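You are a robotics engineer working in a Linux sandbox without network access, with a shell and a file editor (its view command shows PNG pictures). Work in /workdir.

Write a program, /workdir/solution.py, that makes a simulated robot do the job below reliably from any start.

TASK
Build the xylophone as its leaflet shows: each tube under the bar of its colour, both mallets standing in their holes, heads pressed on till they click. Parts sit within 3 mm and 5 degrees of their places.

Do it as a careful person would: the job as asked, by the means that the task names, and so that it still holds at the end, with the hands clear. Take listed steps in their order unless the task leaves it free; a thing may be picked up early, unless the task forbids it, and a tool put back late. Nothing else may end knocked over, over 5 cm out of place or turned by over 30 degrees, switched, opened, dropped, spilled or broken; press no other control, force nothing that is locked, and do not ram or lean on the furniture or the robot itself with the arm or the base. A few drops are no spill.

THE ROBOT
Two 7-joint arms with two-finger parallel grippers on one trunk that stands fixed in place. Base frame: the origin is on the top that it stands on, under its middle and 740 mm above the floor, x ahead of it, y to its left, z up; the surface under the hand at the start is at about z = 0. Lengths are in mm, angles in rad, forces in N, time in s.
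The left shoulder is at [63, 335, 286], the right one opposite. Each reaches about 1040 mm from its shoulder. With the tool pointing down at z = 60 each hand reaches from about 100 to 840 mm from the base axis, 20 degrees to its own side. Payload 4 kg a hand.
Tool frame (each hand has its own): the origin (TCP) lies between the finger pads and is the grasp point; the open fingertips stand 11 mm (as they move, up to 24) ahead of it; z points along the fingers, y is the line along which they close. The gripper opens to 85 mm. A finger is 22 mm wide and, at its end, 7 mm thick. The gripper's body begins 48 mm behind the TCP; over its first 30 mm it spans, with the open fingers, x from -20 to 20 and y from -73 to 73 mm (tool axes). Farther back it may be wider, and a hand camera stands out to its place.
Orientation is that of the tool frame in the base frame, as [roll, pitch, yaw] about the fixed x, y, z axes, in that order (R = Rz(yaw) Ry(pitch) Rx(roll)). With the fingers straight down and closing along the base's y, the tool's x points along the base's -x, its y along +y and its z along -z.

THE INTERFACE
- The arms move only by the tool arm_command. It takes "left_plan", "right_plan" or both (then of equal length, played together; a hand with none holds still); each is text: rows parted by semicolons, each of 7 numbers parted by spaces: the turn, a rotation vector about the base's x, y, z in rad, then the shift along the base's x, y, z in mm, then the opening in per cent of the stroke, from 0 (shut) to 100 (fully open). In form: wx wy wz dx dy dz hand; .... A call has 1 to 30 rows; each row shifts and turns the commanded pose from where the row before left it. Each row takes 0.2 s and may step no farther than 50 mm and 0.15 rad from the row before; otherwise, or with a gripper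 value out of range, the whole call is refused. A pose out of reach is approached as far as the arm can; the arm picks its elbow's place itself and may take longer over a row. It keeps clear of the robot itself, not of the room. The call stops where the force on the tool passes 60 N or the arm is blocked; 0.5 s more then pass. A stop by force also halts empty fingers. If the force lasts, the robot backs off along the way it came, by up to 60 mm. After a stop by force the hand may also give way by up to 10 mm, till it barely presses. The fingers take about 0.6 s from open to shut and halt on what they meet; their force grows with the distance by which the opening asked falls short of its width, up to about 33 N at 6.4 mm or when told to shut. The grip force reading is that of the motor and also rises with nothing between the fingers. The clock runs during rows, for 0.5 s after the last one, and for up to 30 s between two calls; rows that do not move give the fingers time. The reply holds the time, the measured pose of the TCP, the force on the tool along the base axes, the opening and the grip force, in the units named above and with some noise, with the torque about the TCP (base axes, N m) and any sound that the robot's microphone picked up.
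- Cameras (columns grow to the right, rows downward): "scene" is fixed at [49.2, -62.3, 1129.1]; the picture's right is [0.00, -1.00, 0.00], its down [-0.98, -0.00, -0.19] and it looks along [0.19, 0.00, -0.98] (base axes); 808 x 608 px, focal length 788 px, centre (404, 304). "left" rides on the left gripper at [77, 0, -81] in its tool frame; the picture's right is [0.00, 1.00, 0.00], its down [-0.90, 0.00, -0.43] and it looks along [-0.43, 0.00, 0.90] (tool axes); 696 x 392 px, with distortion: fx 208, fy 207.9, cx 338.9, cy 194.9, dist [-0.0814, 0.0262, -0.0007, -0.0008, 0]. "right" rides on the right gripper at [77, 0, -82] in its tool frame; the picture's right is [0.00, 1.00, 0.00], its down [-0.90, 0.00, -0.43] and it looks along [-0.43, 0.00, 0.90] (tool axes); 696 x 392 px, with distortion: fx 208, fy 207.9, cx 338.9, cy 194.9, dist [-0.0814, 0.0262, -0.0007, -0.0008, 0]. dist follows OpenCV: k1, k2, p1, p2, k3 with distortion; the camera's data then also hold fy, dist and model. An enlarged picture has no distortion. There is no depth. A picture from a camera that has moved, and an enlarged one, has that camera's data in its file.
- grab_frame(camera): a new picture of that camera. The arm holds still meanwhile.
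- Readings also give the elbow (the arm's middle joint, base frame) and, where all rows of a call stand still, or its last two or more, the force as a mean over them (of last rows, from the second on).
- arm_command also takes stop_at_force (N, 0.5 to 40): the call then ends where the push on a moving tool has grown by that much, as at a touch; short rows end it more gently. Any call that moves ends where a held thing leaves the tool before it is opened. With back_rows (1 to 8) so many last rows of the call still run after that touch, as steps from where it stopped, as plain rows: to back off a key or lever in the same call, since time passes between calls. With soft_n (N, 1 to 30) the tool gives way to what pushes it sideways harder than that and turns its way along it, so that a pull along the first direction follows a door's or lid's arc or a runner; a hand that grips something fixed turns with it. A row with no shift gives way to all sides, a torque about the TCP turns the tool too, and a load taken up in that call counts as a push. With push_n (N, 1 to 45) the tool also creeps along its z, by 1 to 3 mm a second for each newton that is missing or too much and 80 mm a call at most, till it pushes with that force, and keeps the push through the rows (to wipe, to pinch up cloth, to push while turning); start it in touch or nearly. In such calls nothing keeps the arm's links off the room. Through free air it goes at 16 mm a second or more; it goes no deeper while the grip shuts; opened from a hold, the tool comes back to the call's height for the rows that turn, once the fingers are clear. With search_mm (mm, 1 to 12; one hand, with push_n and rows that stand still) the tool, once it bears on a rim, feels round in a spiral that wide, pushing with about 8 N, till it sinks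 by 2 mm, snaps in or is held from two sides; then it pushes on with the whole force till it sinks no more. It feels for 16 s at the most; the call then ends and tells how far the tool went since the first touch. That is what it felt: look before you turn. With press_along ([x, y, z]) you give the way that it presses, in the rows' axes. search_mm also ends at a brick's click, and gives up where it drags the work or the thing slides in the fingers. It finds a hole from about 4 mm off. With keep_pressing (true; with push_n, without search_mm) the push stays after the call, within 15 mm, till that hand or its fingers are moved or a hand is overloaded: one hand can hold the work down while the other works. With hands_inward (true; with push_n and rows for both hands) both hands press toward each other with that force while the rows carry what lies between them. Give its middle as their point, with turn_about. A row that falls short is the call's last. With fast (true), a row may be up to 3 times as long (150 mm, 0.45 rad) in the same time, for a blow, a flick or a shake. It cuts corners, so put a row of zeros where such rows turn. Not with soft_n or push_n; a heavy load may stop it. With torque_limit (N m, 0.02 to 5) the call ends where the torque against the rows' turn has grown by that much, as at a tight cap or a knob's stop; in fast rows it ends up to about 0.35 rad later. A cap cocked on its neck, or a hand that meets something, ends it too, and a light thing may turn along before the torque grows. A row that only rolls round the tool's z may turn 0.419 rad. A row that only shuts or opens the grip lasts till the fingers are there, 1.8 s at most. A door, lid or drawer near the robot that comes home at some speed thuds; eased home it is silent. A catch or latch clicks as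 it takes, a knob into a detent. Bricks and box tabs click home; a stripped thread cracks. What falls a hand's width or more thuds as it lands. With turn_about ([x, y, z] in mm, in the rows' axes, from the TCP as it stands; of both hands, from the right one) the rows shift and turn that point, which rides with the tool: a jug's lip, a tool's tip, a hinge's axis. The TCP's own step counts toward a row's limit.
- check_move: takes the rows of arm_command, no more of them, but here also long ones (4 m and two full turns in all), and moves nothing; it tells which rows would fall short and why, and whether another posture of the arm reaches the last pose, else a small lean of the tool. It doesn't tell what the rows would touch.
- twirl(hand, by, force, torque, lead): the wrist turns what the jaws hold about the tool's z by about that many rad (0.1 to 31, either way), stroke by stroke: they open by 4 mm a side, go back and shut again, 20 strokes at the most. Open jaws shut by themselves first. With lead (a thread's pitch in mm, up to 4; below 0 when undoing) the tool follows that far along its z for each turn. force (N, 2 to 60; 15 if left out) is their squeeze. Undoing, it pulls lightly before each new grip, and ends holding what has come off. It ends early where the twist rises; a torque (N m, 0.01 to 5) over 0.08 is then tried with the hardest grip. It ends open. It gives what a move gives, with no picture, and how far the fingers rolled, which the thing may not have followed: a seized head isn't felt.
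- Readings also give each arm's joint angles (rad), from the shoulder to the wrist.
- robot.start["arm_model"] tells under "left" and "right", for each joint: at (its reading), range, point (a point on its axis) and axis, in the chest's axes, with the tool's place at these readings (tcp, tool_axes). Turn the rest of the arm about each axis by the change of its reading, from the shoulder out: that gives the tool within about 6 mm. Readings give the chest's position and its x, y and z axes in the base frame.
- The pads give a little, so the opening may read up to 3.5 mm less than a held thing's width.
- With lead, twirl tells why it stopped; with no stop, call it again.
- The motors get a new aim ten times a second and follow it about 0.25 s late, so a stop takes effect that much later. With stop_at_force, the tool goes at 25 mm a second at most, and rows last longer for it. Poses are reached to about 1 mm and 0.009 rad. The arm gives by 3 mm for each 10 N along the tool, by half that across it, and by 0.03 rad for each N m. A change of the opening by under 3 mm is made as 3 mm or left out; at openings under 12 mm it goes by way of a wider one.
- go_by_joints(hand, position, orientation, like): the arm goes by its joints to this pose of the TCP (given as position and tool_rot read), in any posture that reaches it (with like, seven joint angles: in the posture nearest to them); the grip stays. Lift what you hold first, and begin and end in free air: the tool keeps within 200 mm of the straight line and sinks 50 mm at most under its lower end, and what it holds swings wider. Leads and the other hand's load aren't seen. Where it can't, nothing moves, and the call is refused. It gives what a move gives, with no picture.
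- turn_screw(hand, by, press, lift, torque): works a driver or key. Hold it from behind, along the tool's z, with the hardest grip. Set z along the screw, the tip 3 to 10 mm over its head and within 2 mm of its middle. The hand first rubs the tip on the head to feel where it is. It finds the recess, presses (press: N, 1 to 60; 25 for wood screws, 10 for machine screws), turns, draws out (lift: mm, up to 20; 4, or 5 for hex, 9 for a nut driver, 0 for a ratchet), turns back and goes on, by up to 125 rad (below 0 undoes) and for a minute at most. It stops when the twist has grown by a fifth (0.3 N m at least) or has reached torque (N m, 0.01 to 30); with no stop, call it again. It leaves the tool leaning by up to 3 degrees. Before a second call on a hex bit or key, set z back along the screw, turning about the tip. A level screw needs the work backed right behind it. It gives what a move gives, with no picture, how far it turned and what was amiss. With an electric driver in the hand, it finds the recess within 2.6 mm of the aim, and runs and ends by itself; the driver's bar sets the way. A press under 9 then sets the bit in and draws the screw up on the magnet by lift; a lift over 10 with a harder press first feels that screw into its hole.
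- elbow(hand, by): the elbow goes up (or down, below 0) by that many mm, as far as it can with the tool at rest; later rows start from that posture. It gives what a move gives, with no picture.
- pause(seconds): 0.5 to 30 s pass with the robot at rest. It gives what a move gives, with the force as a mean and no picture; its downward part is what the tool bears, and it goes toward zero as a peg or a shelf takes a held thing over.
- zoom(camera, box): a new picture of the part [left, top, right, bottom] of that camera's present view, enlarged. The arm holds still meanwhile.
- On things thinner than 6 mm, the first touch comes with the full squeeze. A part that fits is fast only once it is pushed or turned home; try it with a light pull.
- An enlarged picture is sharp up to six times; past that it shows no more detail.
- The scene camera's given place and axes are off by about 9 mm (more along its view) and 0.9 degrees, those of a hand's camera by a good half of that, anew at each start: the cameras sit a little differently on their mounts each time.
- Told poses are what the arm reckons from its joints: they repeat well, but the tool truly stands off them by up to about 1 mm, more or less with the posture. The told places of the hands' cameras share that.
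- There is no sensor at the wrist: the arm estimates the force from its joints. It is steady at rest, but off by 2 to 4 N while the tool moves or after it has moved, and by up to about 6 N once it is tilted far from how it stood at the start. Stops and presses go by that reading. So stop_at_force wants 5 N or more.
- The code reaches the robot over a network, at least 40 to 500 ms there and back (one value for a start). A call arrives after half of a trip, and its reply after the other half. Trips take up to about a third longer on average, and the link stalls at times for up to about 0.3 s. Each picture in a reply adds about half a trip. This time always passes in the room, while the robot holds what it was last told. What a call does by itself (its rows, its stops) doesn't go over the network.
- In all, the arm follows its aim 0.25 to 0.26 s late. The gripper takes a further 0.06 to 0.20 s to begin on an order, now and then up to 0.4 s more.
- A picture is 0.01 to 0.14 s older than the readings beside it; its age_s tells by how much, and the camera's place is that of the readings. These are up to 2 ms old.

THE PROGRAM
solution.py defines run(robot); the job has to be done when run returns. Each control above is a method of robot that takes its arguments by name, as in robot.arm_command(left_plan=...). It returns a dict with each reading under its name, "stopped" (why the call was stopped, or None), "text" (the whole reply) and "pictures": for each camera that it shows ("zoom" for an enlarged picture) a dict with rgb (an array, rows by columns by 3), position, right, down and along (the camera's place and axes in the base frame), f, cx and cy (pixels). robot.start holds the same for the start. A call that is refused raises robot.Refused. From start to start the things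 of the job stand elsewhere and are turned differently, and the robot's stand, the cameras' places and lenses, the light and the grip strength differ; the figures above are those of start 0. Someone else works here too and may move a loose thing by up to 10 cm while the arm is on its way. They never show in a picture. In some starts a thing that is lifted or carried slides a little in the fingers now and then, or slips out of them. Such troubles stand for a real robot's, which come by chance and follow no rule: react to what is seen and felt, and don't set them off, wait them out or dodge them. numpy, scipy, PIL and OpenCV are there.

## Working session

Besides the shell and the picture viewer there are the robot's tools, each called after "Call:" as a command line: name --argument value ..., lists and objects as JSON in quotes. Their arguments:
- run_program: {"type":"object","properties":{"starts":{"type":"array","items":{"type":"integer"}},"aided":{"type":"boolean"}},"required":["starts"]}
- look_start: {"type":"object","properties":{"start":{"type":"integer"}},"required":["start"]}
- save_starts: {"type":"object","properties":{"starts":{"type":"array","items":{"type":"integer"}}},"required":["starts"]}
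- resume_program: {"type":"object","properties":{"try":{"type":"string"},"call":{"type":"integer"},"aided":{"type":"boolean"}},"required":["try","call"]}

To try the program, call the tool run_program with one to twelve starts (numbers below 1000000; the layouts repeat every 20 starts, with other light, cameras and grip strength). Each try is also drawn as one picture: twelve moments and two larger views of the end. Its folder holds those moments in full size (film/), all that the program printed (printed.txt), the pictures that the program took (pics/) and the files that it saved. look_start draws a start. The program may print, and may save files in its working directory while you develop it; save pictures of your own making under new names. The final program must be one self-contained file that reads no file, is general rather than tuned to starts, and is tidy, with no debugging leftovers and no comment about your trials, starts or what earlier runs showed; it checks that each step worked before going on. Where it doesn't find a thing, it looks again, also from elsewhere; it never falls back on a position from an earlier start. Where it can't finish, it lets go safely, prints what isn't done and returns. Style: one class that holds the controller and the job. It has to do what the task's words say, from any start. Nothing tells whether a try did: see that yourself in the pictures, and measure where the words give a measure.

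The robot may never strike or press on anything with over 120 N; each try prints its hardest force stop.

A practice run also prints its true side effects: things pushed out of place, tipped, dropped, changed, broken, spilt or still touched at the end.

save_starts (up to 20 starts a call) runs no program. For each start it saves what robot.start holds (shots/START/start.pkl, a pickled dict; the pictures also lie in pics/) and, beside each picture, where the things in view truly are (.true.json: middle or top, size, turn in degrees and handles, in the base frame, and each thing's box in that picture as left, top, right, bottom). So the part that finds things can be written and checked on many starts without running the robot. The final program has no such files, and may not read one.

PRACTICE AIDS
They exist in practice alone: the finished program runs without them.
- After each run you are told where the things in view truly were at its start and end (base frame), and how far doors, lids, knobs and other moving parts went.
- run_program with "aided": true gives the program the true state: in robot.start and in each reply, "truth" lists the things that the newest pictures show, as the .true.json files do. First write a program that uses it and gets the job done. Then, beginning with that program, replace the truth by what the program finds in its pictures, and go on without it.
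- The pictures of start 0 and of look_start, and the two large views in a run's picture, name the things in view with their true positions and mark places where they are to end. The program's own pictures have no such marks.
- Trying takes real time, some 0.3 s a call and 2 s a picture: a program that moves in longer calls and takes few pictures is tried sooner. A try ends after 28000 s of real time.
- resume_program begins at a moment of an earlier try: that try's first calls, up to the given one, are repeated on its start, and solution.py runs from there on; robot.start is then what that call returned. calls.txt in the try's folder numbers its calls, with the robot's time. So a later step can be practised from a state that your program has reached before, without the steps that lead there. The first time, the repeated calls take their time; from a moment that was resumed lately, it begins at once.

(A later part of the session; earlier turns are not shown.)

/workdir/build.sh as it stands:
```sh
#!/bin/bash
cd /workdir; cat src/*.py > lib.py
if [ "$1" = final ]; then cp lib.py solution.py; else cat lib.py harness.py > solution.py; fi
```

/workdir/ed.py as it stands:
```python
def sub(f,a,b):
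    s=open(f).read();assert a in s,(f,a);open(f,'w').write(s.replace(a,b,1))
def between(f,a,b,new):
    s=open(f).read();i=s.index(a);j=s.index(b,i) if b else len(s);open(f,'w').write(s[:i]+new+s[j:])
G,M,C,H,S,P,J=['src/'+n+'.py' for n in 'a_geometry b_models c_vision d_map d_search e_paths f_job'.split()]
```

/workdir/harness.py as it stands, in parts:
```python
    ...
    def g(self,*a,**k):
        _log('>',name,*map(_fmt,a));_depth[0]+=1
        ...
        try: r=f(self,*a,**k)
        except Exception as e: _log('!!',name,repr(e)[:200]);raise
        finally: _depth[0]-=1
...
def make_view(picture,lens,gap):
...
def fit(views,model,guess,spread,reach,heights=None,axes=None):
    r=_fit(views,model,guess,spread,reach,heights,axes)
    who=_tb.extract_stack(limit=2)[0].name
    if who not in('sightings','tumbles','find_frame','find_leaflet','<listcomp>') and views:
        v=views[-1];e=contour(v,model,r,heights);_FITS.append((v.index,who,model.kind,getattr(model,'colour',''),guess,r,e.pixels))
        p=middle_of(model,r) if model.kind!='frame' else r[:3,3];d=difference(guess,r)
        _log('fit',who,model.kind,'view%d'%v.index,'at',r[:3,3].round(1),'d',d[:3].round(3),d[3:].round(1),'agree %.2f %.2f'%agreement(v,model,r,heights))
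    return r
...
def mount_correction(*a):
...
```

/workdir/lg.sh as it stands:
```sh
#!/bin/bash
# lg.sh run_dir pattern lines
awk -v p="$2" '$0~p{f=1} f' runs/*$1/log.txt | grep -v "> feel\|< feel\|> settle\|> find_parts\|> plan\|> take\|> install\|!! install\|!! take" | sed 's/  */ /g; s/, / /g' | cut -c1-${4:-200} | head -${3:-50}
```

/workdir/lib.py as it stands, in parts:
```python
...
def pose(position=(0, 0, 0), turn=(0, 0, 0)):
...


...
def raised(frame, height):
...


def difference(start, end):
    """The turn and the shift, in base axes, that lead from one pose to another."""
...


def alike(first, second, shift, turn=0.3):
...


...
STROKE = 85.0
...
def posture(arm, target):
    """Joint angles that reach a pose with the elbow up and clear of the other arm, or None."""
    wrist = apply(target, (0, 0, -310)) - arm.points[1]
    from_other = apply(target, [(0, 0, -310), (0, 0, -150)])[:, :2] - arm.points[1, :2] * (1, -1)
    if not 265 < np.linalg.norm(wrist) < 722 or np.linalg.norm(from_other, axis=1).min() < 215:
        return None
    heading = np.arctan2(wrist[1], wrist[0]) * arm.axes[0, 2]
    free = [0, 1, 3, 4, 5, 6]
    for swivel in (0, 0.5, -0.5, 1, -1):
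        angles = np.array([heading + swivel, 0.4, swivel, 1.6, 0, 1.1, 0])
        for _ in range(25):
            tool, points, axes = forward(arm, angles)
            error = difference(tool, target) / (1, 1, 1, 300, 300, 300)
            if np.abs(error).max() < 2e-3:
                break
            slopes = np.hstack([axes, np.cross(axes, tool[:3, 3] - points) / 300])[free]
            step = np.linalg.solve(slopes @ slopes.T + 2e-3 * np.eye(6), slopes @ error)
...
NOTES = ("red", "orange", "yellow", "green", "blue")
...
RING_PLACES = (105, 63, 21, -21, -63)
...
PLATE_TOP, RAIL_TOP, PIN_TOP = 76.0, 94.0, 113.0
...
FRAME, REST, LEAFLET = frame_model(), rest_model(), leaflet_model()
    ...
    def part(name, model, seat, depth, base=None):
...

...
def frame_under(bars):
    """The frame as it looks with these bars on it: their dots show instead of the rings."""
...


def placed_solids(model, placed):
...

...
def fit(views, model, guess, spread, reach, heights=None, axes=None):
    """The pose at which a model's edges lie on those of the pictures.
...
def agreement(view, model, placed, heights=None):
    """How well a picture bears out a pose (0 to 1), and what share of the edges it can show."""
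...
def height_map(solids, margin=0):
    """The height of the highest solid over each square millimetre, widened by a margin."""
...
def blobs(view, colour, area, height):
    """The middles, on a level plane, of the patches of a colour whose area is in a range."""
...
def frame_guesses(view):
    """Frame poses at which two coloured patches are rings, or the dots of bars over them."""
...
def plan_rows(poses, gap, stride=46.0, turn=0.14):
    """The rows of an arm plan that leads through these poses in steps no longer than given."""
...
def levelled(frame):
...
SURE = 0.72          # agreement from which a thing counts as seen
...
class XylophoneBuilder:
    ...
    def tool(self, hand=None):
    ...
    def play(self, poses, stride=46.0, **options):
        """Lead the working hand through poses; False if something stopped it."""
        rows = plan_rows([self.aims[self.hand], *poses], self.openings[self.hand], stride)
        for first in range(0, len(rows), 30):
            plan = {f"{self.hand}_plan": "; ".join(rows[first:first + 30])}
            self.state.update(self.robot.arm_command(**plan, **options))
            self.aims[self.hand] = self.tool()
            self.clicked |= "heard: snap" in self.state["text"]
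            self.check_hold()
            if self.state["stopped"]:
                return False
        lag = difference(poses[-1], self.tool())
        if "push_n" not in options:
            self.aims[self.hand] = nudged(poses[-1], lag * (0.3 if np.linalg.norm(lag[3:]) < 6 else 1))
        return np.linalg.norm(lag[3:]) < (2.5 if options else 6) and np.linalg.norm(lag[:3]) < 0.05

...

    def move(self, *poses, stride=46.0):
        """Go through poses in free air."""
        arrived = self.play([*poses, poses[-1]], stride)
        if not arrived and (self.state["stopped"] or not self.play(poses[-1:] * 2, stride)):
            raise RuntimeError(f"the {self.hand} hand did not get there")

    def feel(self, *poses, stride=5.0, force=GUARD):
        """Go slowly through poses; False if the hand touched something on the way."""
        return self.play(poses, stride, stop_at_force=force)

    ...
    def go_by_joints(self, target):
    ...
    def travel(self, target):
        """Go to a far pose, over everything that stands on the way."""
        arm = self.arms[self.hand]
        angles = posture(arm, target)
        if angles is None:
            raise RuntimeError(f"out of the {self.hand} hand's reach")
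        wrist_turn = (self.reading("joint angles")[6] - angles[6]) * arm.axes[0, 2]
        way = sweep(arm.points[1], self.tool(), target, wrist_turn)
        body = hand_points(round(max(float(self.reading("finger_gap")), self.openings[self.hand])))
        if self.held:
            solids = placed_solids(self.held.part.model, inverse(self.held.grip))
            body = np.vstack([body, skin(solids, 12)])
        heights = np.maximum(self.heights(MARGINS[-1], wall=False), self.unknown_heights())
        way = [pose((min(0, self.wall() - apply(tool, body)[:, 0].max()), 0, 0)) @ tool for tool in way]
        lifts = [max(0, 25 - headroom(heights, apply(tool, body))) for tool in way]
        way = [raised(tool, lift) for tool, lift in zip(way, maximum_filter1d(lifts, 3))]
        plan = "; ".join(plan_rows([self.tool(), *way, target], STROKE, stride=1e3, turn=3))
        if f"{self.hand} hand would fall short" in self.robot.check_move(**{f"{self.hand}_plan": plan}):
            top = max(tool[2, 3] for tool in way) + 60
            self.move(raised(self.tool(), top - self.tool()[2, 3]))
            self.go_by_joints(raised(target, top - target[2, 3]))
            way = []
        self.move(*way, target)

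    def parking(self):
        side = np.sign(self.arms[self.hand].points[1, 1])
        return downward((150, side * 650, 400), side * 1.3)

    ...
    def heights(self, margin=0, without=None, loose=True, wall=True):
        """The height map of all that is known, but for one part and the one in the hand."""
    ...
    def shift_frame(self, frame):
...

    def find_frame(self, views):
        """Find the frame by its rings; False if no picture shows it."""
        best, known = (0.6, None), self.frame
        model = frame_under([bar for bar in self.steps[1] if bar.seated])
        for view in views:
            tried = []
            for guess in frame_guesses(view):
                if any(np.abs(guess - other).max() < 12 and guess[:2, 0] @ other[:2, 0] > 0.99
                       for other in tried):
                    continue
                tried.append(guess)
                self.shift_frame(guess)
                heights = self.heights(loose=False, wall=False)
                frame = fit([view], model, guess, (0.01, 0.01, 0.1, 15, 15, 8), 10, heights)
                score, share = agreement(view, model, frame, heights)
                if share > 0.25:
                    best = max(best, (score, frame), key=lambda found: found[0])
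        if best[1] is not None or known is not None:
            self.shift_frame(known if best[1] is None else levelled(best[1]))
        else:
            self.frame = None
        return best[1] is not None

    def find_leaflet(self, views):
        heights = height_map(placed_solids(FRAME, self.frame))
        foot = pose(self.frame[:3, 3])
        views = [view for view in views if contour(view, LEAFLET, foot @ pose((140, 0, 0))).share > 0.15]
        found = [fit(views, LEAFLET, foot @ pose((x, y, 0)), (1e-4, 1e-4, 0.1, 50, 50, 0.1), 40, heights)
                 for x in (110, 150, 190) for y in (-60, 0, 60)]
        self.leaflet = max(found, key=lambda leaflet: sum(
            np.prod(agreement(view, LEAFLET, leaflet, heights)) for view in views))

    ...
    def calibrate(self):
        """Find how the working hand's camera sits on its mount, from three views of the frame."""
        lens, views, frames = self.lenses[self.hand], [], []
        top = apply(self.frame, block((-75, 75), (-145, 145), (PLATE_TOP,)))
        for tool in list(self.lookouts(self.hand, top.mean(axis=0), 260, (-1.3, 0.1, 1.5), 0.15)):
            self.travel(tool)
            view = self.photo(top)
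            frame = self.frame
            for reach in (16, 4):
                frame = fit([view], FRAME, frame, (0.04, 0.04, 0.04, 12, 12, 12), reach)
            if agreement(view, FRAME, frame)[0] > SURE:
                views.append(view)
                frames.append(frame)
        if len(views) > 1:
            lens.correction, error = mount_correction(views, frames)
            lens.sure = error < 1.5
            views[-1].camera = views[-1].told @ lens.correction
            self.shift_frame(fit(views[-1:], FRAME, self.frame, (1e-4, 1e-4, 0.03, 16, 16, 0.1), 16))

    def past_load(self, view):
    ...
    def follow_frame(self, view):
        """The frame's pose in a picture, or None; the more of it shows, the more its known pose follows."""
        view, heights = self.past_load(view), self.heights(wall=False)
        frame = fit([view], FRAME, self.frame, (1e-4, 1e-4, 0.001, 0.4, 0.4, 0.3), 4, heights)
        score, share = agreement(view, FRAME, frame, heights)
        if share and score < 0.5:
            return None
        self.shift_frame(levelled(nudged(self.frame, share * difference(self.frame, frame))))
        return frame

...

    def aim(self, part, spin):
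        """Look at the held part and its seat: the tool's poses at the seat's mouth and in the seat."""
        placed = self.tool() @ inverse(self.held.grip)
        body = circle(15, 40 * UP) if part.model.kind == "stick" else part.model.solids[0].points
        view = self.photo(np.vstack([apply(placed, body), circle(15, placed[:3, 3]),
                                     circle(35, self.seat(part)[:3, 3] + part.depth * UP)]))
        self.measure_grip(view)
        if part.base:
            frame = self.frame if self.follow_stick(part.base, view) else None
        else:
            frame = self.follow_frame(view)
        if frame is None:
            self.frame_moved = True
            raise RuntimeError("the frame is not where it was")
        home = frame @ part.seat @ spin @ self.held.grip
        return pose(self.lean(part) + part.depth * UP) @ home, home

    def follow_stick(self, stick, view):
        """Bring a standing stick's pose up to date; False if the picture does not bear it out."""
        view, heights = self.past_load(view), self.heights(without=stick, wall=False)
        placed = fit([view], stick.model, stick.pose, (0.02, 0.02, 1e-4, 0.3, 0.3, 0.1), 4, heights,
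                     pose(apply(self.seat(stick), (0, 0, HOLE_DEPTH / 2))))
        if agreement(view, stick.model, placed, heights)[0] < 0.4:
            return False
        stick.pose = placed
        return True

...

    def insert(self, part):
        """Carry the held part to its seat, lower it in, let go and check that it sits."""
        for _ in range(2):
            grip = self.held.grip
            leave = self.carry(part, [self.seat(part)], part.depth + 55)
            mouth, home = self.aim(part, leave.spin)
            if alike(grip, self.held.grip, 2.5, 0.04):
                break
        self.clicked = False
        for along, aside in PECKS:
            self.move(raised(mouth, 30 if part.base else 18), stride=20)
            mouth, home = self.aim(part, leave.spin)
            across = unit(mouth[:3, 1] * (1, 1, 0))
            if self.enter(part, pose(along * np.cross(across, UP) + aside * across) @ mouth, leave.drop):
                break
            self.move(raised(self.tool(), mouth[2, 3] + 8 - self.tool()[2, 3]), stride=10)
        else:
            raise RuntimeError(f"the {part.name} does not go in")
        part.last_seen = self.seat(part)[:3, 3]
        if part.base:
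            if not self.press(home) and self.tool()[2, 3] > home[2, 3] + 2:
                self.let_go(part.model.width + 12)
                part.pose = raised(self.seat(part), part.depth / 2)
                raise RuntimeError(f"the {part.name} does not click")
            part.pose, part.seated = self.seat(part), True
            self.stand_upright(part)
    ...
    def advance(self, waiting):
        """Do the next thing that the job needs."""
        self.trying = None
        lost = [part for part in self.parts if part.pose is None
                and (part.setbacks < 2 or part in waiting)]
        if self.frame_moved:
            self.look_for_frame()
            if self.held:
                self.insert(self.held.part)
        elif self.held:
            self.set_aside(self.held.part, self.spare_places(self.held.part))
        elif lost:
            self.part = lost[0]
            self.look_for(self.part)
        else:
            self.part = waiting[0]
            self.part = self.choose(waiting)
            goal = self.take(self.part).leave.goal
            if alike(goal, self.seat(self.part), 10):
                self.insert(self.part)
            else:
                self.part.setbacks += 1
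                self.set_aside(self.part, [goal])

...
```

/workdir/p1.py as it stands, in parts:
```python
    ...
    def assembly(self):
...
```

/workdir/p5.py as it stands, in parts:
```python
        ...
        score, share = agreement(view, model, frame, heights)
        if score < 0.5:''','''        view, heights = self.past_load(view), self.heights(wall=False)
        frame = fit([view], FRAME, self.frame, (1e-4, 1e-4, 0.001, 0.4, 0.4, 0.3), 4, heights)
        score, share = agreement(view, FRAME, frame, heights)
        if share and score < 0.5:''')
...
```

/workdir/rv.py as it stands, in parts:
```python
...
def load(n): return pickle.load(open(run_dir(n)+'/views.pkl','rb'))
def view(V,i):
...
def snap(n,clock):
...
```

View /workdir/v/a.jpg

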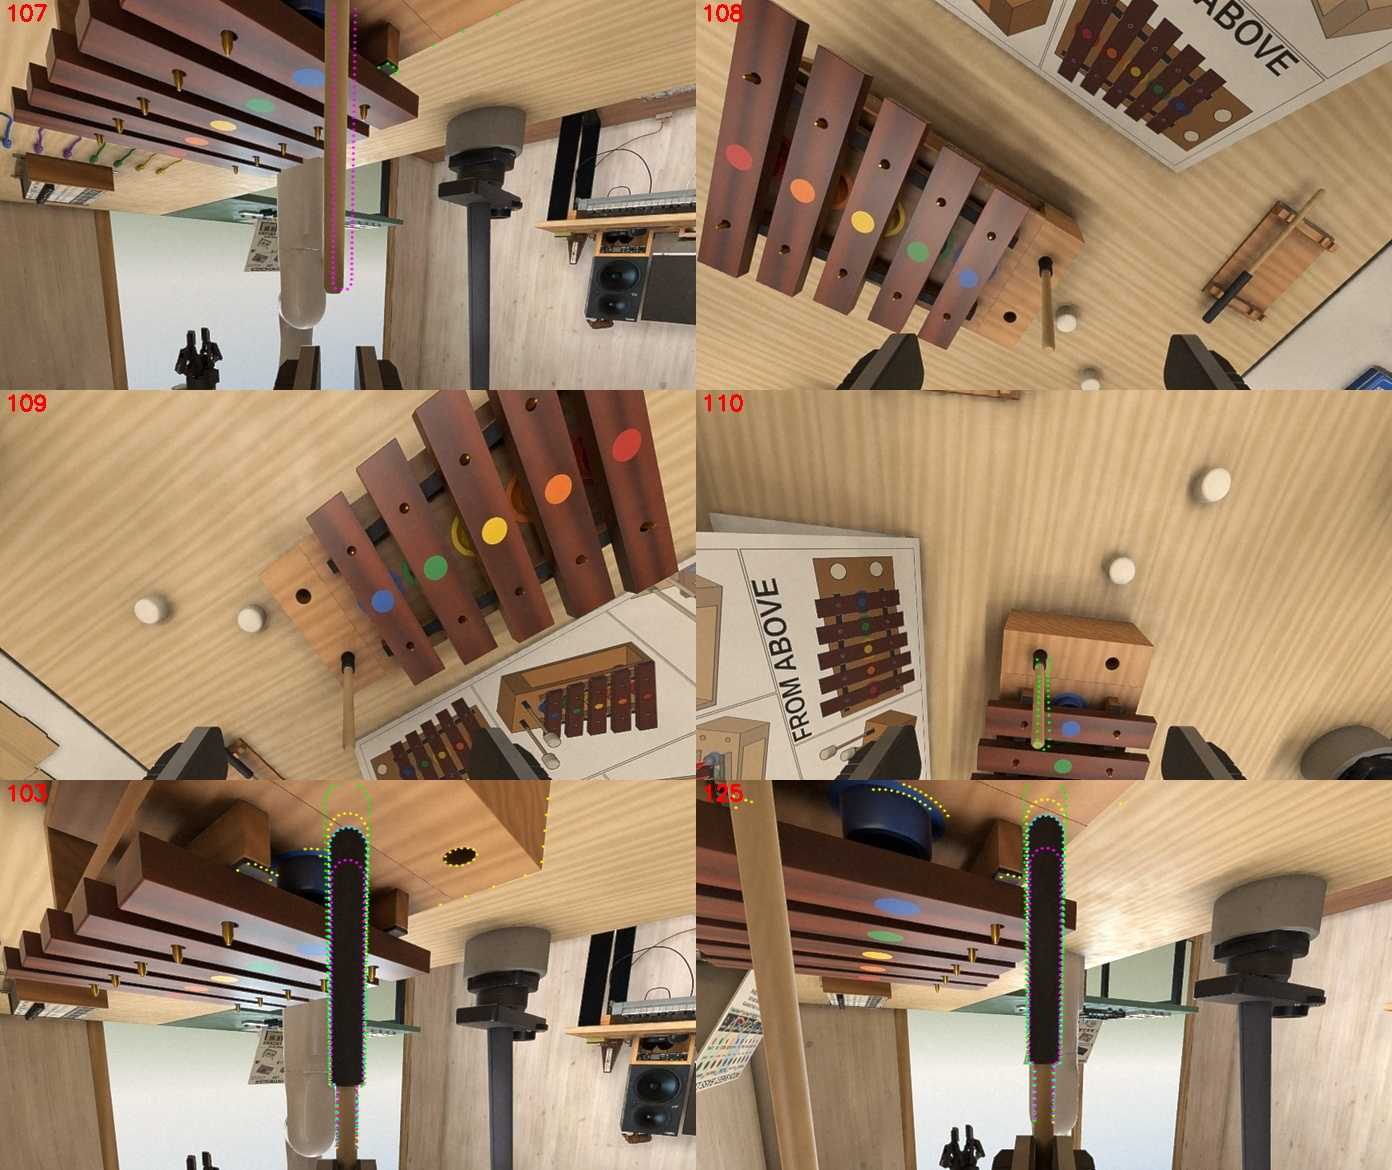

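```bash
cd /workdir && ./lg.sh 015_start163 "^ 4[12][0-9].[0-9] +> insert" 200 240 | grep -v "measure_grip\|TRUE" | head -75
```

```text
 417.6 > insert red bar
 417.6 > travel <327.9 -305.1 195.1|0 0>
 417.6 #289 arm r 11 [328.0 -305.0 195.5] F [1.1 1.0 -1.7] gap 28.1 q -0.9 0.2 -1.1 2.2 0.2 0.9 -0.3 
 420.5 fit follow_frame frame view81 at [ 326.8 -410.1 0. ] d [ 0. -0. -0.] [-0.2 0. 0. ] agree 0.78 0.11
 420.5 #291 arm r 3 [327.6 -304.5 157.8] F [0.9 0.0 -1.2] gap 28.1 q -0.8 0.3 -1.1 2.2 0.4 0.8 -0.5 
 422.1 fit follow_frame frame view82 at [ 326.7 -410.5 0. ] d [ 0. -0. -0.] [-0.3 -0.4 0. ] agree 0.30 0.05
 422.1 !! insert RuntimeError('the frame is not where it was')
 422.1 > look_for_frame
 422.1 > travel <360.6 -419.7 305.3|-15 0>
 422.1 #294 arm r 8 [360.7 -419.3 305.2] F [1.1 0.9 -1.5] gap 28.1 q -1.3 0.1 -1.1 1.8 0.1 1.3 -0.1 
 424.9 > travel <321.7 -375.5 305.3|98 0>
 424.9 #297 arm r 19 [322.3 -376.2 305.1] F [0.9 0.7 -1.5] gap 28.1 q -1.3 -0.1 -1.0 1.9 -0.1 1.3 2.1 
 429.6 > travel <304.3 -436.7 305.3|-130 0>
 429.6 #300 arm r 30 [306.7 -431.4 304.4] F [0.3 0.6 -0.8] gap 28.1 q -2.4 -0.8 -1.0 1.9 -0.6 1.7 -0.4 
 436.4 #301 arm r 5 [304.7 -437.0 305.2] F [-0.3 1.0 -1.3] gap 28.1 q -2.5 -0.8 -0.9 1.9 -0.7 1.8 -0.7 
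 438.0 > find_frame [view83,view84,view85]
 438.0 < find_frame True
 438.0 > insert red bar
 438.0 > travel <326.4 -304.8 195.0|179 0>
 438.0 #304 arm r 30 [324.8 -345.8 230.0] F [0.9 1.4 -0.2] gap 28.1 q -2.0 -0.1 -1.8 2.1 -0.1 1.0 1.7 
 446.3 #305 arm r 15 [326.8 -306.8 197.1] F [0.4 -0.6 -1.6] gap 28.1 q -3.0 -0.1 -3.0 2.2 0.0 0.9 3.1 
 450.4 #306 arm r 2 [325.6 -308.9 196.4] F [0.4 -0.5 -1.6] gap 28.1 q -3.0 -0.1 -3.0 2.2 0.0 0.9 3.1 
 451.6 !! travel RuntimeError('the right hand did not get there')
 451.6 !! insert RuntimeError('the right hand did not get there')
 451.6 > set_aside red bar [<305.1 -104.9 -0.0|0 57>]
 451.6 > travel <306.0 -104.5 72.0|-4 0>
 451.6 #308 arm r 30 [306.0 -111.5 148.2] F [1.2 0.3 -0.2] gap 28.1 q -1.8 -0.4 -2.2 2.1 -0.5 0.8 -0.2 
 458.3 #309 arm r 4 [304.1 -105.3 74.0] F [1.8 0.6 -1.3] gap 28.1 q -1.9 -0.6 -2.4 2.2 -0.7 0.6 -0.1 
 459.7 #310 arm r 11 {'stop_at_force': 8.0} [304.9 -105.5 26.9] F [2.5 0.3 1.2] gap 28.1 q -2.0 -0.7 -2.5 2.2 -0.9 0.5 0.1 stopped in row 11 (right hand): 
 462.9 > let_go 40.00
 462.9 #311 arm r 1 [304.9 -105.5 26.9] F [2.2 0.4 0.3] gap 40.0 q -2.0 -0.7 -2.5 2.2 -0.9 0.5 0.1 
 463.9 #312 arm r 4 [305.6 -104.8 51.6] F [1.2 1.0 -0.6] gap 40.0 q -1.9 -0.6 -2.4 2.2 -0.8 0.6 0.0 
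 465.3 #313 arm r 4 [306.0 -105.1 121.9] F [1.5 1.1 -0.8] gap 40.0 q -1.8 -0.5 -2.2 2.1 -0.6 0.8 -0.2 
 466.7 > choose [red bar]
 466.7 < plan {hand=right take={tool=<311.1 -105.3 29.2|-4 19> gap=48.00 room=0.00 cost=0.03} leave={tool=<333.4 -304.4 123.2|0 20> goal=<327.3 -304.4 94.0|0 57> drop=6 cost=2.22} cost=4.65}
 466.7 < choose red bar
 466.7 < plan {hand=right take={tool=<311.1 -105.3 29.2|-4 19> gap=48.00 room=0.00 cost=0.03} leave={tool=<333.4 -304.4 123.2|0 20> goal=<327.3 -304.4 94.0|0 57> drop=6 cost=2.22} cost=4.65}
 466.7 > travel <311.1 -105.3 149.2|-4 19>
 466.7 #315 arm r 7 [311.7 -104.5 149.7] F [1.2 0.2 -2.7] gap 85.1 q -2.1 -0.6 -2.3 1.8 -0.6 1.3 -0.0 
 471.7 < find_parts [red bar]
 471.7 #317 arm r 6 [310.8 -106.0 58.9] F [1.5 -0.1 -3.1] gap 48.4 q -2.2 -0.8 -2.4 1.9 -0.7 1.1 0.1 
 474.0 fit confirm bar view87 at [ 303.9 -105.6 0. ] d [-0. -0. -0.] [-1.1 0. -0. ] agree 0.89 1.00
 474.0 #319 arm r 7 {'stop_at_force': 8.0} [310.3 -106.1 29.1] F [0.5 0.1 -3.1] gap 48.4 q -2.2 -0.8 -2.4 2.0 -0.8 1.0 0.1 
 476.2 fit confirm bar view88 at [ 304.8 -105.6 0. ] d [ 0. 0. -0.] [0.9 0.1 0. ] agree 0.98 0.85
 476.2 #321 arm r 1 [310.3 -106.1 29.0] F [0.4 0.1 -2.5] gap 28.1 q -2.2 -0.8 -2.4 2.0 -0.8 1.0 0.1 
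 477.5 #322 arm r 4 [310.6 -105.9 68.8] F [0.9 -0.4 -4.4] gap 28.1 q -2.2 -0.7 -2.4 1.9 -0.7 1.1 0.1 
 478.9 < take {hand=right take={tool=<311.1 -106.3 29.2|-5 19> gap=48.00 room=0.00 cost=0.03} leave={tool=<333.4 -304.4 123.2|0 20> goal=<327.3 -304.4 94.0|0 57> drop=6 cost=2.22} cost=4.65}
 478.9 > insert red bar
 478.9 > travel <332.9 -304.4 197.0|0 19>
 478.9 #324 arm r 10 [332.9 -304.2 197.2] F [0.8 -0.3 -3.1] gap 28.1 q -2.4 -0.5 -2.2 1.9 -0.3 1.3 0.4 
 481.7 fit follow_frame frame view89 at [ 326.9 -409.6 0.1] d [0. 0. 0.] [ 0.1 -0.2 0.1] agree 0.60 0.07
 481.7 #326 arm r 3 [332.9 -304.2 160.2] F [0.4 -0.3 -2.1] gap 28.1 q -2.5 -0.5 -2.2 2.0 -0.4 1.2 0.4 
 483.2 fit follow_frame frame view90 at [ 326.9 -410. -0.1] d [ 0. 0. -0.] [ 0.1 -0.6 -0.1] agree 0.57 0.03
 483.2 > enter red bar <333.3 -304.6 141.8|0 19> 6
 483.2 #328 arm r 2 [333.1 -305.2 145.4] F [0.0 0.5 -1.9] gap 28.1 q -2.5 -0.6 -2.2 2.0 -0.4 1.2 0.5 
 484.6 #329 arm r 2 [333.0 -305.1 145.4] F [-0.2 0.3 -1.8] gap 28.1 q -2.5 -0.6 -2.2 2.0 -0.4 1.2 0.5 
 485.5 #330 arm r 2 [333.6 -303.6 145.4] F [0.5 0.3 -2.1] gap 28.1 q -2.5 -0.6 -2.2 2.0 -0.4 1.2 0.5 
 486.6 #331 arm r 2 [333.8 -304.8 146.1] F [0.9 0.2 -2.5] gap 28.1 q -2.5 -0.6 -2.2 2.0 -0.4 1.2 0.5 
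 487.5 #332 arm r 6 {'stop_at_force': 8.0} [332.9 -304.1 135.4] F [0.8 -0.1 -3.2] gap 28.1 q -2.5 -0.6 -2.2 2.0 -0.4 1.2 0.5 
 489.3 #333 arm r 2 {'stop_at_force': 12.0} [332.8 -304.2 129.2] F [1.0 -0.7 -3.0] gap 28.1 q -2.5 -0.6 -2.2 2.0 -0.4 1.1 0.5 
 490.3 < enter True
 490.3 > let_go 34.00
 490.3 #335 arm r 1 [332.8 -304.2 129.3] F [1.0 -0.1 -2.7] gap 34.0 q -2.5 -0.6 -2.2 2.0 -0.4 1.1 0.5 
 491.6 #336 arm r 4 [332.6 -304.5 154.3] F [1.9 -0.9 -2.3] gap 34.0 q -2.5 -0.5 -2.2 2.0 -0.4 1.2 0.4 
 493.0 #337 arm r 4 [332.7 -304.5 224.6] F [0.8 -1.0 -2.3] gap 34.0 q -2.4 -0.4 -2.2 1.9 -0.3 1.4 0.4 
 494.4 fit follow_frame frame view92 at [ 326.7 -410.3 0.1] d [ 0. 0. -0.] [-0. -0.9 0.1] agree 0.83 0.12
 494.4 > sits red bar [view92]
 494.4 fit sits bar view92 at [ 327.1 -304.6 93.2] d [ 0. 0.006 -0.001] [-0.2 -0.1 -0.8] agree 0.87 0.88
 494.4 < sits True
 494.4 > choose [first stick,second stick]
 494.4 < plan {hand=right take={tool=<467.8 -805.6 38.5|163 0> gap=27.00 room=0.00 cost=0.62} leave={tool=<353.0 -543.5 136.0|0 57> goal=<358.2 -524.7 31.0|0 57> drop=0 cost=0.04} cost=2.91}
 494.4 < choose first stick
 494.4 < plan {hand=right take={tool=<467.8 -805.6 38.5|163 0> gap=27.00 room=0.00 cost=0.62} leave={tool=<353.0 -543.5 136.0|0 57> goal=<358.2 -524.7 31.0|0 57> drop=0 cost=0.04} cost=2.91}
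 494.4 > travel <467.8 -805.6 158.5|163 0>
 494.4 check right hand would fall short: row 9 10 11 12 13 14 15 (row 9: joint 1 at its end (1 is at the shoulder); short by 10.0 mm and 0.07 rad; another posture of the arm reaches the last pose)
```

```bash
cd /workdir && cp -r src old/src_015 && cat > p6.py <<'EOF'
from ed import *
between(J,'        plan = "; ".join(plan_rows([self.tool(), *way, target]','    def parking',
'''        plan = "; ".join(plan_rows([self.tool(), *way, target], STROKE, stride=1e3, turn=3))
        verdict = self.robot.check_move(**{f"{self.hand}_plan": plan})
        if f"{self.hand} hand would fall short" in verdict or not self.reach(*way, target):
            top = max(tool[2, 3] for tool in way) + 60
            self.reach(raised(self.tool(), top - self.tool()[2, 3]))
            self.go_by_joints(raised(target, top - target[2, 3]))
            self.move(target)

''')
between(J,'    def move(self','    def feel(',
'''    def reach(self, *poses, stride=46.0):
        """Go through poses in free air; False if the arm falls short of the last."""
        for way in (poses, poses[-1:]):
            if self.play([*way, poses[-1]], stride):
                return True
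            if self.state["stopped"]:
                raise RuntimeError(f"the {self.hand} hand was stopped")
        return False

    def move(self, *poses, stride=46.0):
        if not self.reach(*poses, stride=stride):
            raise RuntimeError(f"the {self.hand} hand did not get there")

''')
between(J,'        if best[1] is not None or known is not None:','    def find_leaflet',
'''        if best[1] is not None:
            self.shift_frame(levelled(best[1]))
            self.shift_frame(fit(views, model, self.frame, (1e-4, 1e-4, 0.02, 4, 4, 0.1), 6,
                                 self.heights(loose=False, wall=False)))
        elif known is not None:
            self.shift_frame(known)
        else:
            self.frame = None
        return best[1] is not None

''')
sub(J,'''            views[-1].camera = views[-1].told @ lens.correction
            self.shift_frame(fit(views[-1:], FRAME, self.frame, (1e-4, 1e-4, 0.03, 16, 16, 0.1), 16))
''','''            for view in views:
                view.camera = view.told @ lens.correction
            self.shift_frame(fit(views, FRAME, self.frame, (1e-4, 1e-4, 0.03, 16, 16, 0.1), 16))
''')
sub(J,'''        if share and score < 0.5:
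            return None
''','''        if score < 0.5:
            return None if share > 0.1 else self.frame
''')
sub(J,'''    def aim(self, part, spin):''','''    def aim(self, part, spin, wary):''')
between(J,'        if part.base:\n            frame = self.frame if','        home = frame @ part.seat',
'''        frame = self.follow_stick(part.base, view) if part.base else self.follow_frame(view)
        if frame is None and wary:
            self.frame_moved, self.trying = True, None
            raise RuntimeError("the frame is not where it was")
        if frame is None and part.base:
            part.base.pose, part.base.seated = None, False
            raise RuntimeError(f"the {part.base.name} is not seen standing")
        frame = self.frame if frame is None else frame
''')
sub(J,'''"""Bring a standing stick's pose up to date; False if the picture does not bear it out."""''',
'''"""Bring a standing stick's pose up to date: the frame's pose, or None if it is not seen."""''')
sub(J,'''            return False
        stick.pose = placed
        return True
''','''            return None
        stick.pose = placed
        return self.frame
''')
sub(J,'def insert(self, part):','def insert(self, part, wary=True):')
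s=open(J).read().replace('self.aim(part, leave.spin)','self.aim(part, leave.spin, wary)');open(J,'w').write(s)
sub(J,'self.insert(self.held.part)','self.insert(self.held.part, wary=False)')
sub(J,'''            raise RuntimeError(f"the {part.name} does not go in")''','''            self.frame_moved = wary
            raise RuntimeError(f"the {part.name} does not go in")''')
EOF
python p6.py && ./build.sh && cat t19.py dev.py | head -60
```

```text
from rv import *
import collections,os
R=collections.defaultdict(list)
for d in sorted(glob.glob('runs/014_*'))[int(sys.argv[1])::2]:
    n=d[5:];V,F=load(n);S=[pickle.loads(s) for s in pickle.load(open(d+'/snaps.pkl','rb'))]
    def job_at(clock):
        s=[s for s in S if s['clock']<=clock+.01];s=s[-1] if s else S[0];j=XylophoneBuilder.__new__(XylophoneBuilder);vars(j).update(s);j.held=None;return j,s
    for f in F:
        if f[1]=='sits':
            j,s=job_at(V[f[0]]['clock']-.1);p=s['arg'][0];v=view(V,f[0])
            if not hasattr(p,'model') or V[f[0]]['clock']-s['clock']>40 or f[2]!=p.model.kind: continue
            H=j.heights(without=p,wall=False);sc,sh=support([v],p.model,f[5],H)
            R[f[2]].append((sc,sh,cover(v,p.model,f[5],H),f[5][2,3]-f[4][2,3]))
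            if sc<.62 or sh<.35: print(n,f[0],f[2],f[3],np.round(R[f[2]][-1],2))
    j,s=job_at(0)
    for i in (8,10,11,13):
        v=view(V,i)
        for p in j.parts[:12]:
            seat,H=j.seat(p),j.heights(without=p,wall=False)
            pl=fit([v],p.model,seat,(0.02,0.02,0.005,0.4,0.4,4),4,H,pose(apply(seat,(0,0,p.depth/2))))
            R['empty '+p.model.kind].append((*support([v],p.model,pl,H),cover(v,p.model,pl,H),0))
for k,v in R.items(): v=np.array(v);print(k,len(v),'min',v.min(0).round(2),'med',np.median(v,0).round(2),'max',v.max(0).round(2))
import pickle,sys,time
from lib import *
from mont import mont
np.set_printoptions(precision=3,suppress=True,linewidth=170)
def toolpose(s,h): return pose(s[h+'_position'],Rotation.from_euler('xyz',s[h+'_tool_rot']).as_rotvec())
def campose(p): return pose_from_axes(p['position'],p['right'],p['down'],p['along'])
def bgr(view): return np.clip(view.image[...,::-1],0,255).astype(np.uint8).copy()
def draw(im,view,model,placed,col=(0,255,0),heights=None,s=1):
    e=contour(view,model,placed,heights)
    for p,n in zip(e.pixels,e.normals):
        q=(p+.5)*s-.5
        cv2.circle(im,tuple(np.round(q*16).astype(int)),10,col,-1,cv2.LINE_AA,4)
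    return im
def big(view,s): return cv2.resize(bgr(view),None,fx=s,fy=s,interpolation=cv2.INTER_CUBIC)
```

```bash
cd /workdir && cat > p6.py <<'EOF'
from ed import *
between(J,'    def find_frame(self','    def find_leaflet',
'''    def assembly(self, frame):
        """The model and the height map of the frame as far as it is built, were it at a pose."""
        seated = [part for part in self.parts if part.seated]
        solids = [placed_solids(part.model, frame @ part.seat) for part in seated]
        return (frame_under([part for part in seated if part.model.kind == "bar"]),
                height_map(chain(placed_solids(FRAME, frame), *solids)))

    def sight_frame(self, view):
        """The pose at which a picture shows the frame best, wherever that is, with its agreement."""
        found, tried = [(0.0, None)], []
        for frame in frame_guesses(view):
            if not any(alike(frame, other, 12, 0.14) for other in tried):
                tried.append(frame)
                model, heights = self.assembly(frame)
                for reach in (10, 4):
                    frame = fit([view], model, frame, (0.03, 0.03, 0.1, 15, 15, 10), reach, heights)
                score, share = agreement(view, model, frame, heights)
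                found.append((score * (share > 0.25), frame))
        return max(found, key=lambda item: item[0])

    def place_frame(self, views, guess):
        """Take up the level pose near a guess at which the frame fits all the pictures."""
        guess = levelled(guess)
        model, heights = self.assembly(guess)
        self.shift_frame(fit(views, model, guess, (1e-4, 1e-4, 0.03, 12, 12, 0.1), 12, heights))

    def find_frame(self, views):
        """Find the frame by its rings; False if no picture shows it."""
        score, frame = max(map(self.sight_frame, views), key=lambda item: item[0])
        if score > 0.6:
            self.place_frame(views, frame)
        return score > 0.6

''')
between(J,'''            frame = self.frame
            for reach in (16, 4):''','''                views.append(view)
                frames''','''            score, frame = self.sight_frame(view)
            if score > SURE:
''')
sub(J,'''            self.shift_frame(fit(views, FRAME, self.frame, (1e-4, 1e-4, 0.03, 16, 16, 0.1), 16))
''','''            self.place_frame(views, frames[0])
''')
sub('harness.py',"'sightings','tumbles','find_frame',","'sightings','tumbles','sight_frame',")
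EOF
python p6.py && ./build.sh && cat > t20.py <<'EOF'
# offline: calibration and re-finding of the frame against the truth
from rv import *
import copy
def truth_frame(d):
    a,b=pickle.load(open(d+'/truth.pkl','rb'))
    T={t['name']:np.array(t['centre']) for t in b if 'centre' in t}
    P=[(y,T[f'{c} resonator tube']) for c,y in zip(NOTES,RING_PLACES) if f'{c} resonator tube' in T]
    ys=np.array([p[0] for p in P]);X=np.array([p[1][:2] for p in P]);k=np.polyfit(ys,X,1);return k[1],np.degrees(np.arctan2(-k[0][0],k[0][1]))
for d in sorted(glob.glob('runs/01[45]_*'))[int(sys.argv[1])::2]:
    n=d[5:];V,F=load(n);j=snap(n,0);c,yaw=truth_frame(d);out=[]
    t0=time.time()
    for idx in ((8,9,10),(11,12,13)):
        lens=copy.copy(V[idx[0]]['lens']);old=lens.correction;lens.correction=np.eye(4);vs=[];fs=[];sc=[]
        for i in idx:
            if V[i]['hand']!=V[idx[0]]['hand']: continue
            v=make_view(dict(V[i]['pic'],rgb=cv2.imdecode(V[i]['jpg'],1)[...,::-1]),lens,V[i]['gap']);s,f=j.sight_frame(v);sc.append(round(s,2))
            if s>SURE: vs.append(v);fs.append(f)
        if len(vs)<2: out.append(('few',sc));continue
        lens.correction,err=mount_correction(vs,fs)
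        for v in vs: v.camera=v.told@lens.correction
        j.place_frame(vs,fs[0]);out.append((sc,round(err,2),(j.frame[:2,3]-c).round(1),difference(old,lens.correction)[3:].round(1)))
    print(n,*out,'%.1fs'%(time.time()-t0))
EOF
(python t20.py 0 > o1.txt & python t20.py 1 > o2.txt; wait); cat o1.txt o2.txt | sed 's/array//g; s/np.float64//g'
```

```text
014_start141 ([(0.84), (0.85), (0.85)], (0.35), ([0.2, 0.3]), ([0.3, 0.1, 0.1])) ([(0.87), (0.84), (0.84)], (0.45), ([ 0.3, -0.6]), ([ 0.1,  0.1, -0. ])) 8.1s
014_start143 ([(0.84), (0.85), (0.83)], (0.35), ([ 0.4, -0.9]), ([ 0. , -0.1, -0. ])) ([(0.88), (0.86), (0.84)], (0.23), ([ 1.4, -1.6]), ([-0., -0.,  0.])) 7.1s
014_start148 ([(0.83), (0.86), (0.85)], (0.25), ([ 0.3, -0.6]), ([-0.3, -0.1, -0.2])) ([(0.9), (0.86), (0.86)], (0.31), ([-0.3, -0.9]), ([-0.1,  0.2,  0.1])) 7.1s
014_start152 ('few', [(0.29), (0.19), (0.31)]) ([(0.86), (0.82), (0.82)], (0.4), ([18. , 44.1]), ([-0.4,  0. , -0.1])) 5.1s
014_start154 ([(0.84), (0.83), (0.83)], (0.35), ([58.1, 30. ]), ([-0.1,  0.1,  0.1])) ([(0.83), (0.85), (0.85)], (0.29), ([56.9, 29.9]), ([ 0.2,  0. , -0. ])) 4.5s
014_start158 ([(0.87), (0.85), (0.86)], (0.24), ([ 0.3, -0.7]), ([ 0.1, -0. , -0.1])) ([(0.91), (0.86), (0.88)], (0.27), ([0.6, 0.2]), ([0.3, 0.2, 0.1])) 7.1s
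015_start160 ([(0.84), (0.85), (0.88)], (0.21), ([ 0.1, -1.2]), ([ 0.1,  0. , -0. ])) ([(0.87), (0.83), (0.86)], (0.22), ([-1.1, -0.4]), ([0. , 0.1, 0. ])) 9.7s
015_start163 ([(0.84), (0.87), (0.85)], (0.35), ([-0.4,  0.5]), ([-0.2,  0.3, -0. ])) ('few', [(0.26), (0.2), (0.31)]) 8.9s
015_start172 ('few', [(0.17), (0.2), (0.28)]) ([(0.86), (0.82), (0.85)], (0.27), ([-0. , -1.5]), ([-0. , -0.1, -0.1])) 4.3s
015_start174 ([(0.86), (0.85), (0.86)], (0.3), ([ 0.4, -0.6]), ([0.2, 0. , 0. ])) ([(0.86), (0.88), (0.87)], (0.28), ([ 0.8, -1.3]), ([-0. ,  0. ,  0.1])) 4.2s
014_start142 ([(0.84), (0.84), (0.86)], (0.31), ([1.3, 0.4]), ([0.6, 0.2, 0.2])) ([(0.86), (0.83), (0.83)], (0.49), ([ 1.2, -0.7]), ([ 0.1, -0.1, -0.1])) 6.7s
014_start145 ([(0.83), (0.84), (0.86)], (0.37), ([-0. ,  0.4]), ([0.6, 0.2, 0.3])) ([(0.88), (0.84), (0.86)], (0.26), ([0.9, 0.9]), ([-0.,  0., -0.])) 10.6s
014_start149 ('few', [(0.17), (0.2), (0.21)]) ([(0.87), (0.83), (0.86)], (0.32), ([-0.1, -0.2]), ([0. , 0.2, 0.1])) 7.5s
014_start153 ('few', [0.0, (0.86), (0.23)]) ([(0.88), (0.84), (0.86)], (0.4), ([0.3, 2. ]), ([0.1, 0. , 0. ])) 4.0s
014_start157 ([(0.84), (0.83), (0.87)], (0.26), ([1.2, 0.9]), ([-0.6,  0.2, -0.1])) ([(0.89), (0.83), (0.86)], (0.26), ([ 0. , -0.3]), ([ 0.2, -0. , -0. ])) 8.4s
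014_start159 ([(0.83), (0.85), (0.86)], (0.4), ([-1.7,  0.3]), ([0.8, 0.3, 0.4])) ([(0.84), (0.88), (0.85)], (0.43), ([0.3, 0.2]), ([ 0.1, -2.8, -1.3])) 7.9s
015_start162 ('few', [(0.24), (0.26), (0.24)]) ([(0.88), (0.84), (0.86)], (0.26), ([1.7, 0.7]), ([0.4, 0.7, 0.2])) 9.3s
015_start169 ([(0.85), (0.84), (0.87)], (0.47), ([-0.6, -0. ]), ([-0.1,  0.1,  0.1])) ([(0.9), (0.86), (0.87)], (0.24), ([-1.2,  0.2]), ([0.1, 0.1, 0. ])) 5.7s
015_start173 ([(0.84), (0.85), (0.83)], (0.27), ([-1.3,  0.2]), ([ 0. , -0.9, -0.4])) ([(0.88), (0.83), (0.85)], (0.28), ([-0.6, -1. ]), ([-0. ,  0.1, -0. ])) 7.3s
015_start176 ([(0.82), (0.85), (0.83)], (0.37), ([ 0.2, -0.5]), ([ 0.1, -0.1, -0.1])) ([(0.88), (0.89), (0.84)], (0.46), ([-0.4, -2.3]), ([1.2, 1.1, 1. ])) 5.9s
```

```bash
cd /workdir && python vw.py 015_start172 8 9 10 11; cat > t21.py <<'EOF'
from rv import *
for n,idx in (('015_start172',(8,9,10)),('015_start163',(11,12)),('014_start153',(8,10))):
    V,F=load(n);j=snap(n,0)
    for i in idx:
        v=view(V,i);print(n,i,j.frame[:3,3],[ (c,[b.round(0) for b in blobs(v,c,(70,1100),PLATE_TOP)]) for c in NOTES]);print([g[:3,3].round(0) for g in frame_guesses(v)][:8])
EOF
python t21.py | sed 's/array//g' | cut -c1-700
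```

```text
015_start172 8 [ 377.561 -111.543   -0.028] [('red', [([585., -54.,  76.]), ([579., -27.,  76.]), ([566., -45.,  76.]), ([580.,  -8.,  76.]), ([378.,  -5.,  76.]), ([413.,  79.,  76.]), ([432., 174.,  76.]), ([403., 130.,  76.]), ([458., 233.,  76.]), ([ 194., -205.,   76.])]), ('orange', [([571., -39.,  76.]), ([583., -29.,  76.]), ([379., -47.,  76.]), ([ 225., -197.,   76.]), ([379.,  -7.,  76.]), ([372.,   1.,  76.]), ([399.,  67.,  76.]), ([434., 168.,  76.]), ([393., 124.,  76.]), ([459., 222.,  76.])]), ('yellow', [([379., -89.,  76.])]), ('green', [([ 379., -132.,   76.]), ([ 270., -239.,   76.]), ([372.,  81.,  76.])]), ('blue', [([ 380., -174.,   76.])])]
[([ 379., -110.,    0.]), ([ 379., -110.,    0.]), ([ 379., -110.,    0.]), ([ 379., -110.,    0.]), ([ 379., -110.,    0.]), ([374.,  56.,   0.]), ([372.,  64.,   0.]), ([ 379., -110.,    0.])]
015_start172 9 [ 377.561 -111.543   -0.028] [('red', [([420.,  31.,  76.]), ([ 556., -155.,   76.]), ([ 556., -175.,   76.]), ([378.,  -4.,  76.]), ([ 228., -184.,   76.])]), ('orange', [([310., 125.,  76.]), ([ 556., -171.,   76.]), ([353.,  36.,  76.]), ([376.,  -1.,  76.]), ([379., -46.,  76.]), ([ 232., -183.,   76.])]), ('yellow', [([379., -88.,  76.])]), ('green', [([371.,  89.,  76.]), ([ 379., -130.,   76.]), ([ 276., -227.,   76.])]), ('blue', [([ 477., -265.,   76.]), ([ 379., -172.,   76.])])]
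[([ 451., -165.,    0.]), ([ 451., -173.,    0.]), ([ 379., -109.,    0.]), ([ 379., -109.,    0.]), ([ 379., -109.,    0.]), ([ 516., -219.,    0.]), ([373.,  62.,   0.]), ([ 379., -109.,    0.])]
015_start172 10 [ 377.561 -111.543   -0.028] [('red', [([406.,  33.,  76.]), ([377.,  -4.,  76.]), ([595., -17.,  76.]), ([578., -28.,  76.]), ([564., -42.,  76.]), ([ 553., -154.,   76.]), ([ 191., -202.,   76.]), ([590., -14.,  76.])]), ('orange', [([384.,  -4.,  76.]), ([378., -46.,  76.]), ([ 218., -185.,   76.]), ([584., -31.,  76.]), ([571., -39.,  76.]), ([ 256., -366.,   76.])]), ('yellow', [([378., -88.,  76.])]), ('green', [([ 378., -130.,   76.]), ([ 264., -231.,   76.])]), ('blue', [([ 378., -172.,   76.]), ([ 462., -250.,   76.])])]
[([ 378., -109.,    0.]), ([ 378., -109.,    0.]), ([ 377., -109.,    0.]), ([ 449., -165.,    0.]), ([ 378., -109.,    0.]), ([ 378., -109.,    0.]), ([ 378., -109.,    0.]), ([ 317., -170.,    0.])]
015_start163 11 [ 329.595 -411.621    0.009] [('red', [([ 390., -955.,   76.]), ([ 329., -305.,   76.]), ([ 476., -451.,   76.]), ([ 503., -339.,   76.]), ([ 845., -611.,   76.]), ([ 856., -591.,   76.]), ([ 744., -611.,   76.]), ([ 755., -599.,   76.]), ([ 775., -578.,   76.])]), ('orange', [([ 329., -348.,   76.]), ([ 329., -307.,   76.]), ([ 475., -469.,   76.]), ([ 272., -234.,   76.]), ([ 826., -595.,   76.]), ([ 514., -342.,   76.]), ([ 231., -449.,   76.])]), ('yellow', [([ 227., -473.,   76.]), ([ 329., -390.,   76.])]), ('green', [([ 212., -292.,   76.]), ([ 328., -432.,   76.])]), ('blue', [([ 258., -568.,   76.]), ([ 328., -474.,   76.])])]
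[([ 328., -410.,    0.]), ([ 225., -293.,    0.]), ([ 328., -410.,    0.]), ([ 328., -410.,    0.]), ([ 328., -411.,    0.]), ([ 328., -411.,    0.]), ([ 227., -278.,    0.]), ([ 245., -511.,    0.])]
015_start163 12 [ 329.595 -411.621    0.009] [('red', [([ 491., -461.,   76.]), ([ 491., -481.,   76.]), ([ 455., -503.,   76.]), ([ 462., -488.,   76.]), ([ 469., -471.,   76.]), ([ 452., -464.,   76.]), ([ 451., -445.,   76.]), ([ 500., -397.,   76.]), ([ 509., -384.,   76.]), ([ 516., -367.,   76.]), ([ 484., -383.,   76.]), ([ 488., -366.,   76.]), ([ 492., -348.,   76.]), ([ 331., -306.,   76.]), ([  -9., -451.,   76.]), ([ -50., -409.,   76.]), ([ 479., -457.,   76.]), ([ 528., -352.,   76.]), ([ 517., -343.,   76.]), ([ 537., -334.,   76.]), ([ 515., -320.,   76.]), ([ 498., -327.,   76.])]), ('orange', [([ 480., -474.,   76.]), ([ 187., -572.,   76.]), ([ 328., -469.,   76.]), ([ 504
[([ 386., -469.,    0.]), ([ 386., -477.,    0.]), ([ 350., -438.,    0.]), ([ 346., -434.,    0.]), ([ 394., -436.,    0.]), ([ 330., -411.,    0.]), ([ 330., -411.,    0.]), ([ 330., -411.,    0.])]
014_start153 8 [378.278  -7.973   0.021] [('red', [([572.,  89.,  76.]), ([566.,  71.,  76.]), ([ 427., -182.,   76.]), ([378.,  95.,  76.]), ([412., 284.,  76.]), ([375., 242.,  76.]), ([404., 343.,  76.]), ([417., 236.,  76.])]), ('orange', [([477., -85.,  76.]), ([ 430., -167.,   76.]), ([379.,  53.,  76.]), ([433., 224.,  76.]), ([452., 245.,  76.]), ([336.,  -7.,  76.]), ([378.,  95.,  76.]), ([403., 276.,  76.]), ([342., 171.,  76.]), ([407., 323.,  76.]), ([386.,  50.,  76.])]), ('yellow', [([379.,  11.,  76.])]), ('green', [([378., -32.,  76.]), ([254., -98.,  76.]), ([313., 183.,  76.])]), ('blue', [([ 382., -258.,   76.]), ([379., -74.,  76.]), ([378., 284.,  76.])])]
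[([379., -10.,   0.]), ([378., -10.,   0.]), ([379., -10.,   0.]), ([379., -10.,   0.]), ([379., -10.,   0.]), ([361., 231.,   0.]), ([380., -13.,   0.]), ([383., -13.,   0.])]
014_start153 10 [378.278  -7.973   0.021] [('red', [([376.,  96.,  76.]), ([591.,  83.,  76.]), ([588.,  64.,  76.]), ([570.,  51.,  76.]), ([563.,  33.,  76.]), ([624.,  68.,  76.]), ([594.,  37.,  76.]), ([591.,  16.,  76.]), ([ 419., -165.,   76.]), ([545., -57.,  76.]), ([596.,  81.,  76.]), ([ 420., -171.,   76.]), ([552., -58.,  76.])]), ('orange', [([455., 232.,  76.]), ([378.,  95.,  76.]), ([375., 100.,  76.]), ([377.,  54.,  76.]), ([576.,  55.,  76.]), ([590.,  63.,  76.]), ([473., -81.,  76.]), ([ 417., -158.,   76.]), ([480., -86.,  76.])]), ('yellow', [([378.,  12.,  76.]), ([467., -79.,  76.]), ([484., -89.,  76.])]), ('green', [([245., -90.,  76.]), ([377., -30.,  76.])]), ('
[([378.,  -9.,   0.]), ([377.,  -9.,   0.]), ([377.,  -9.,   0.]), ([444., -86.,   0.]), ([440., -66.,   0.]), ([450., -83.,   0.]), ([448., -67.,   0.]), ([377.,  -9.,   0.])]
```

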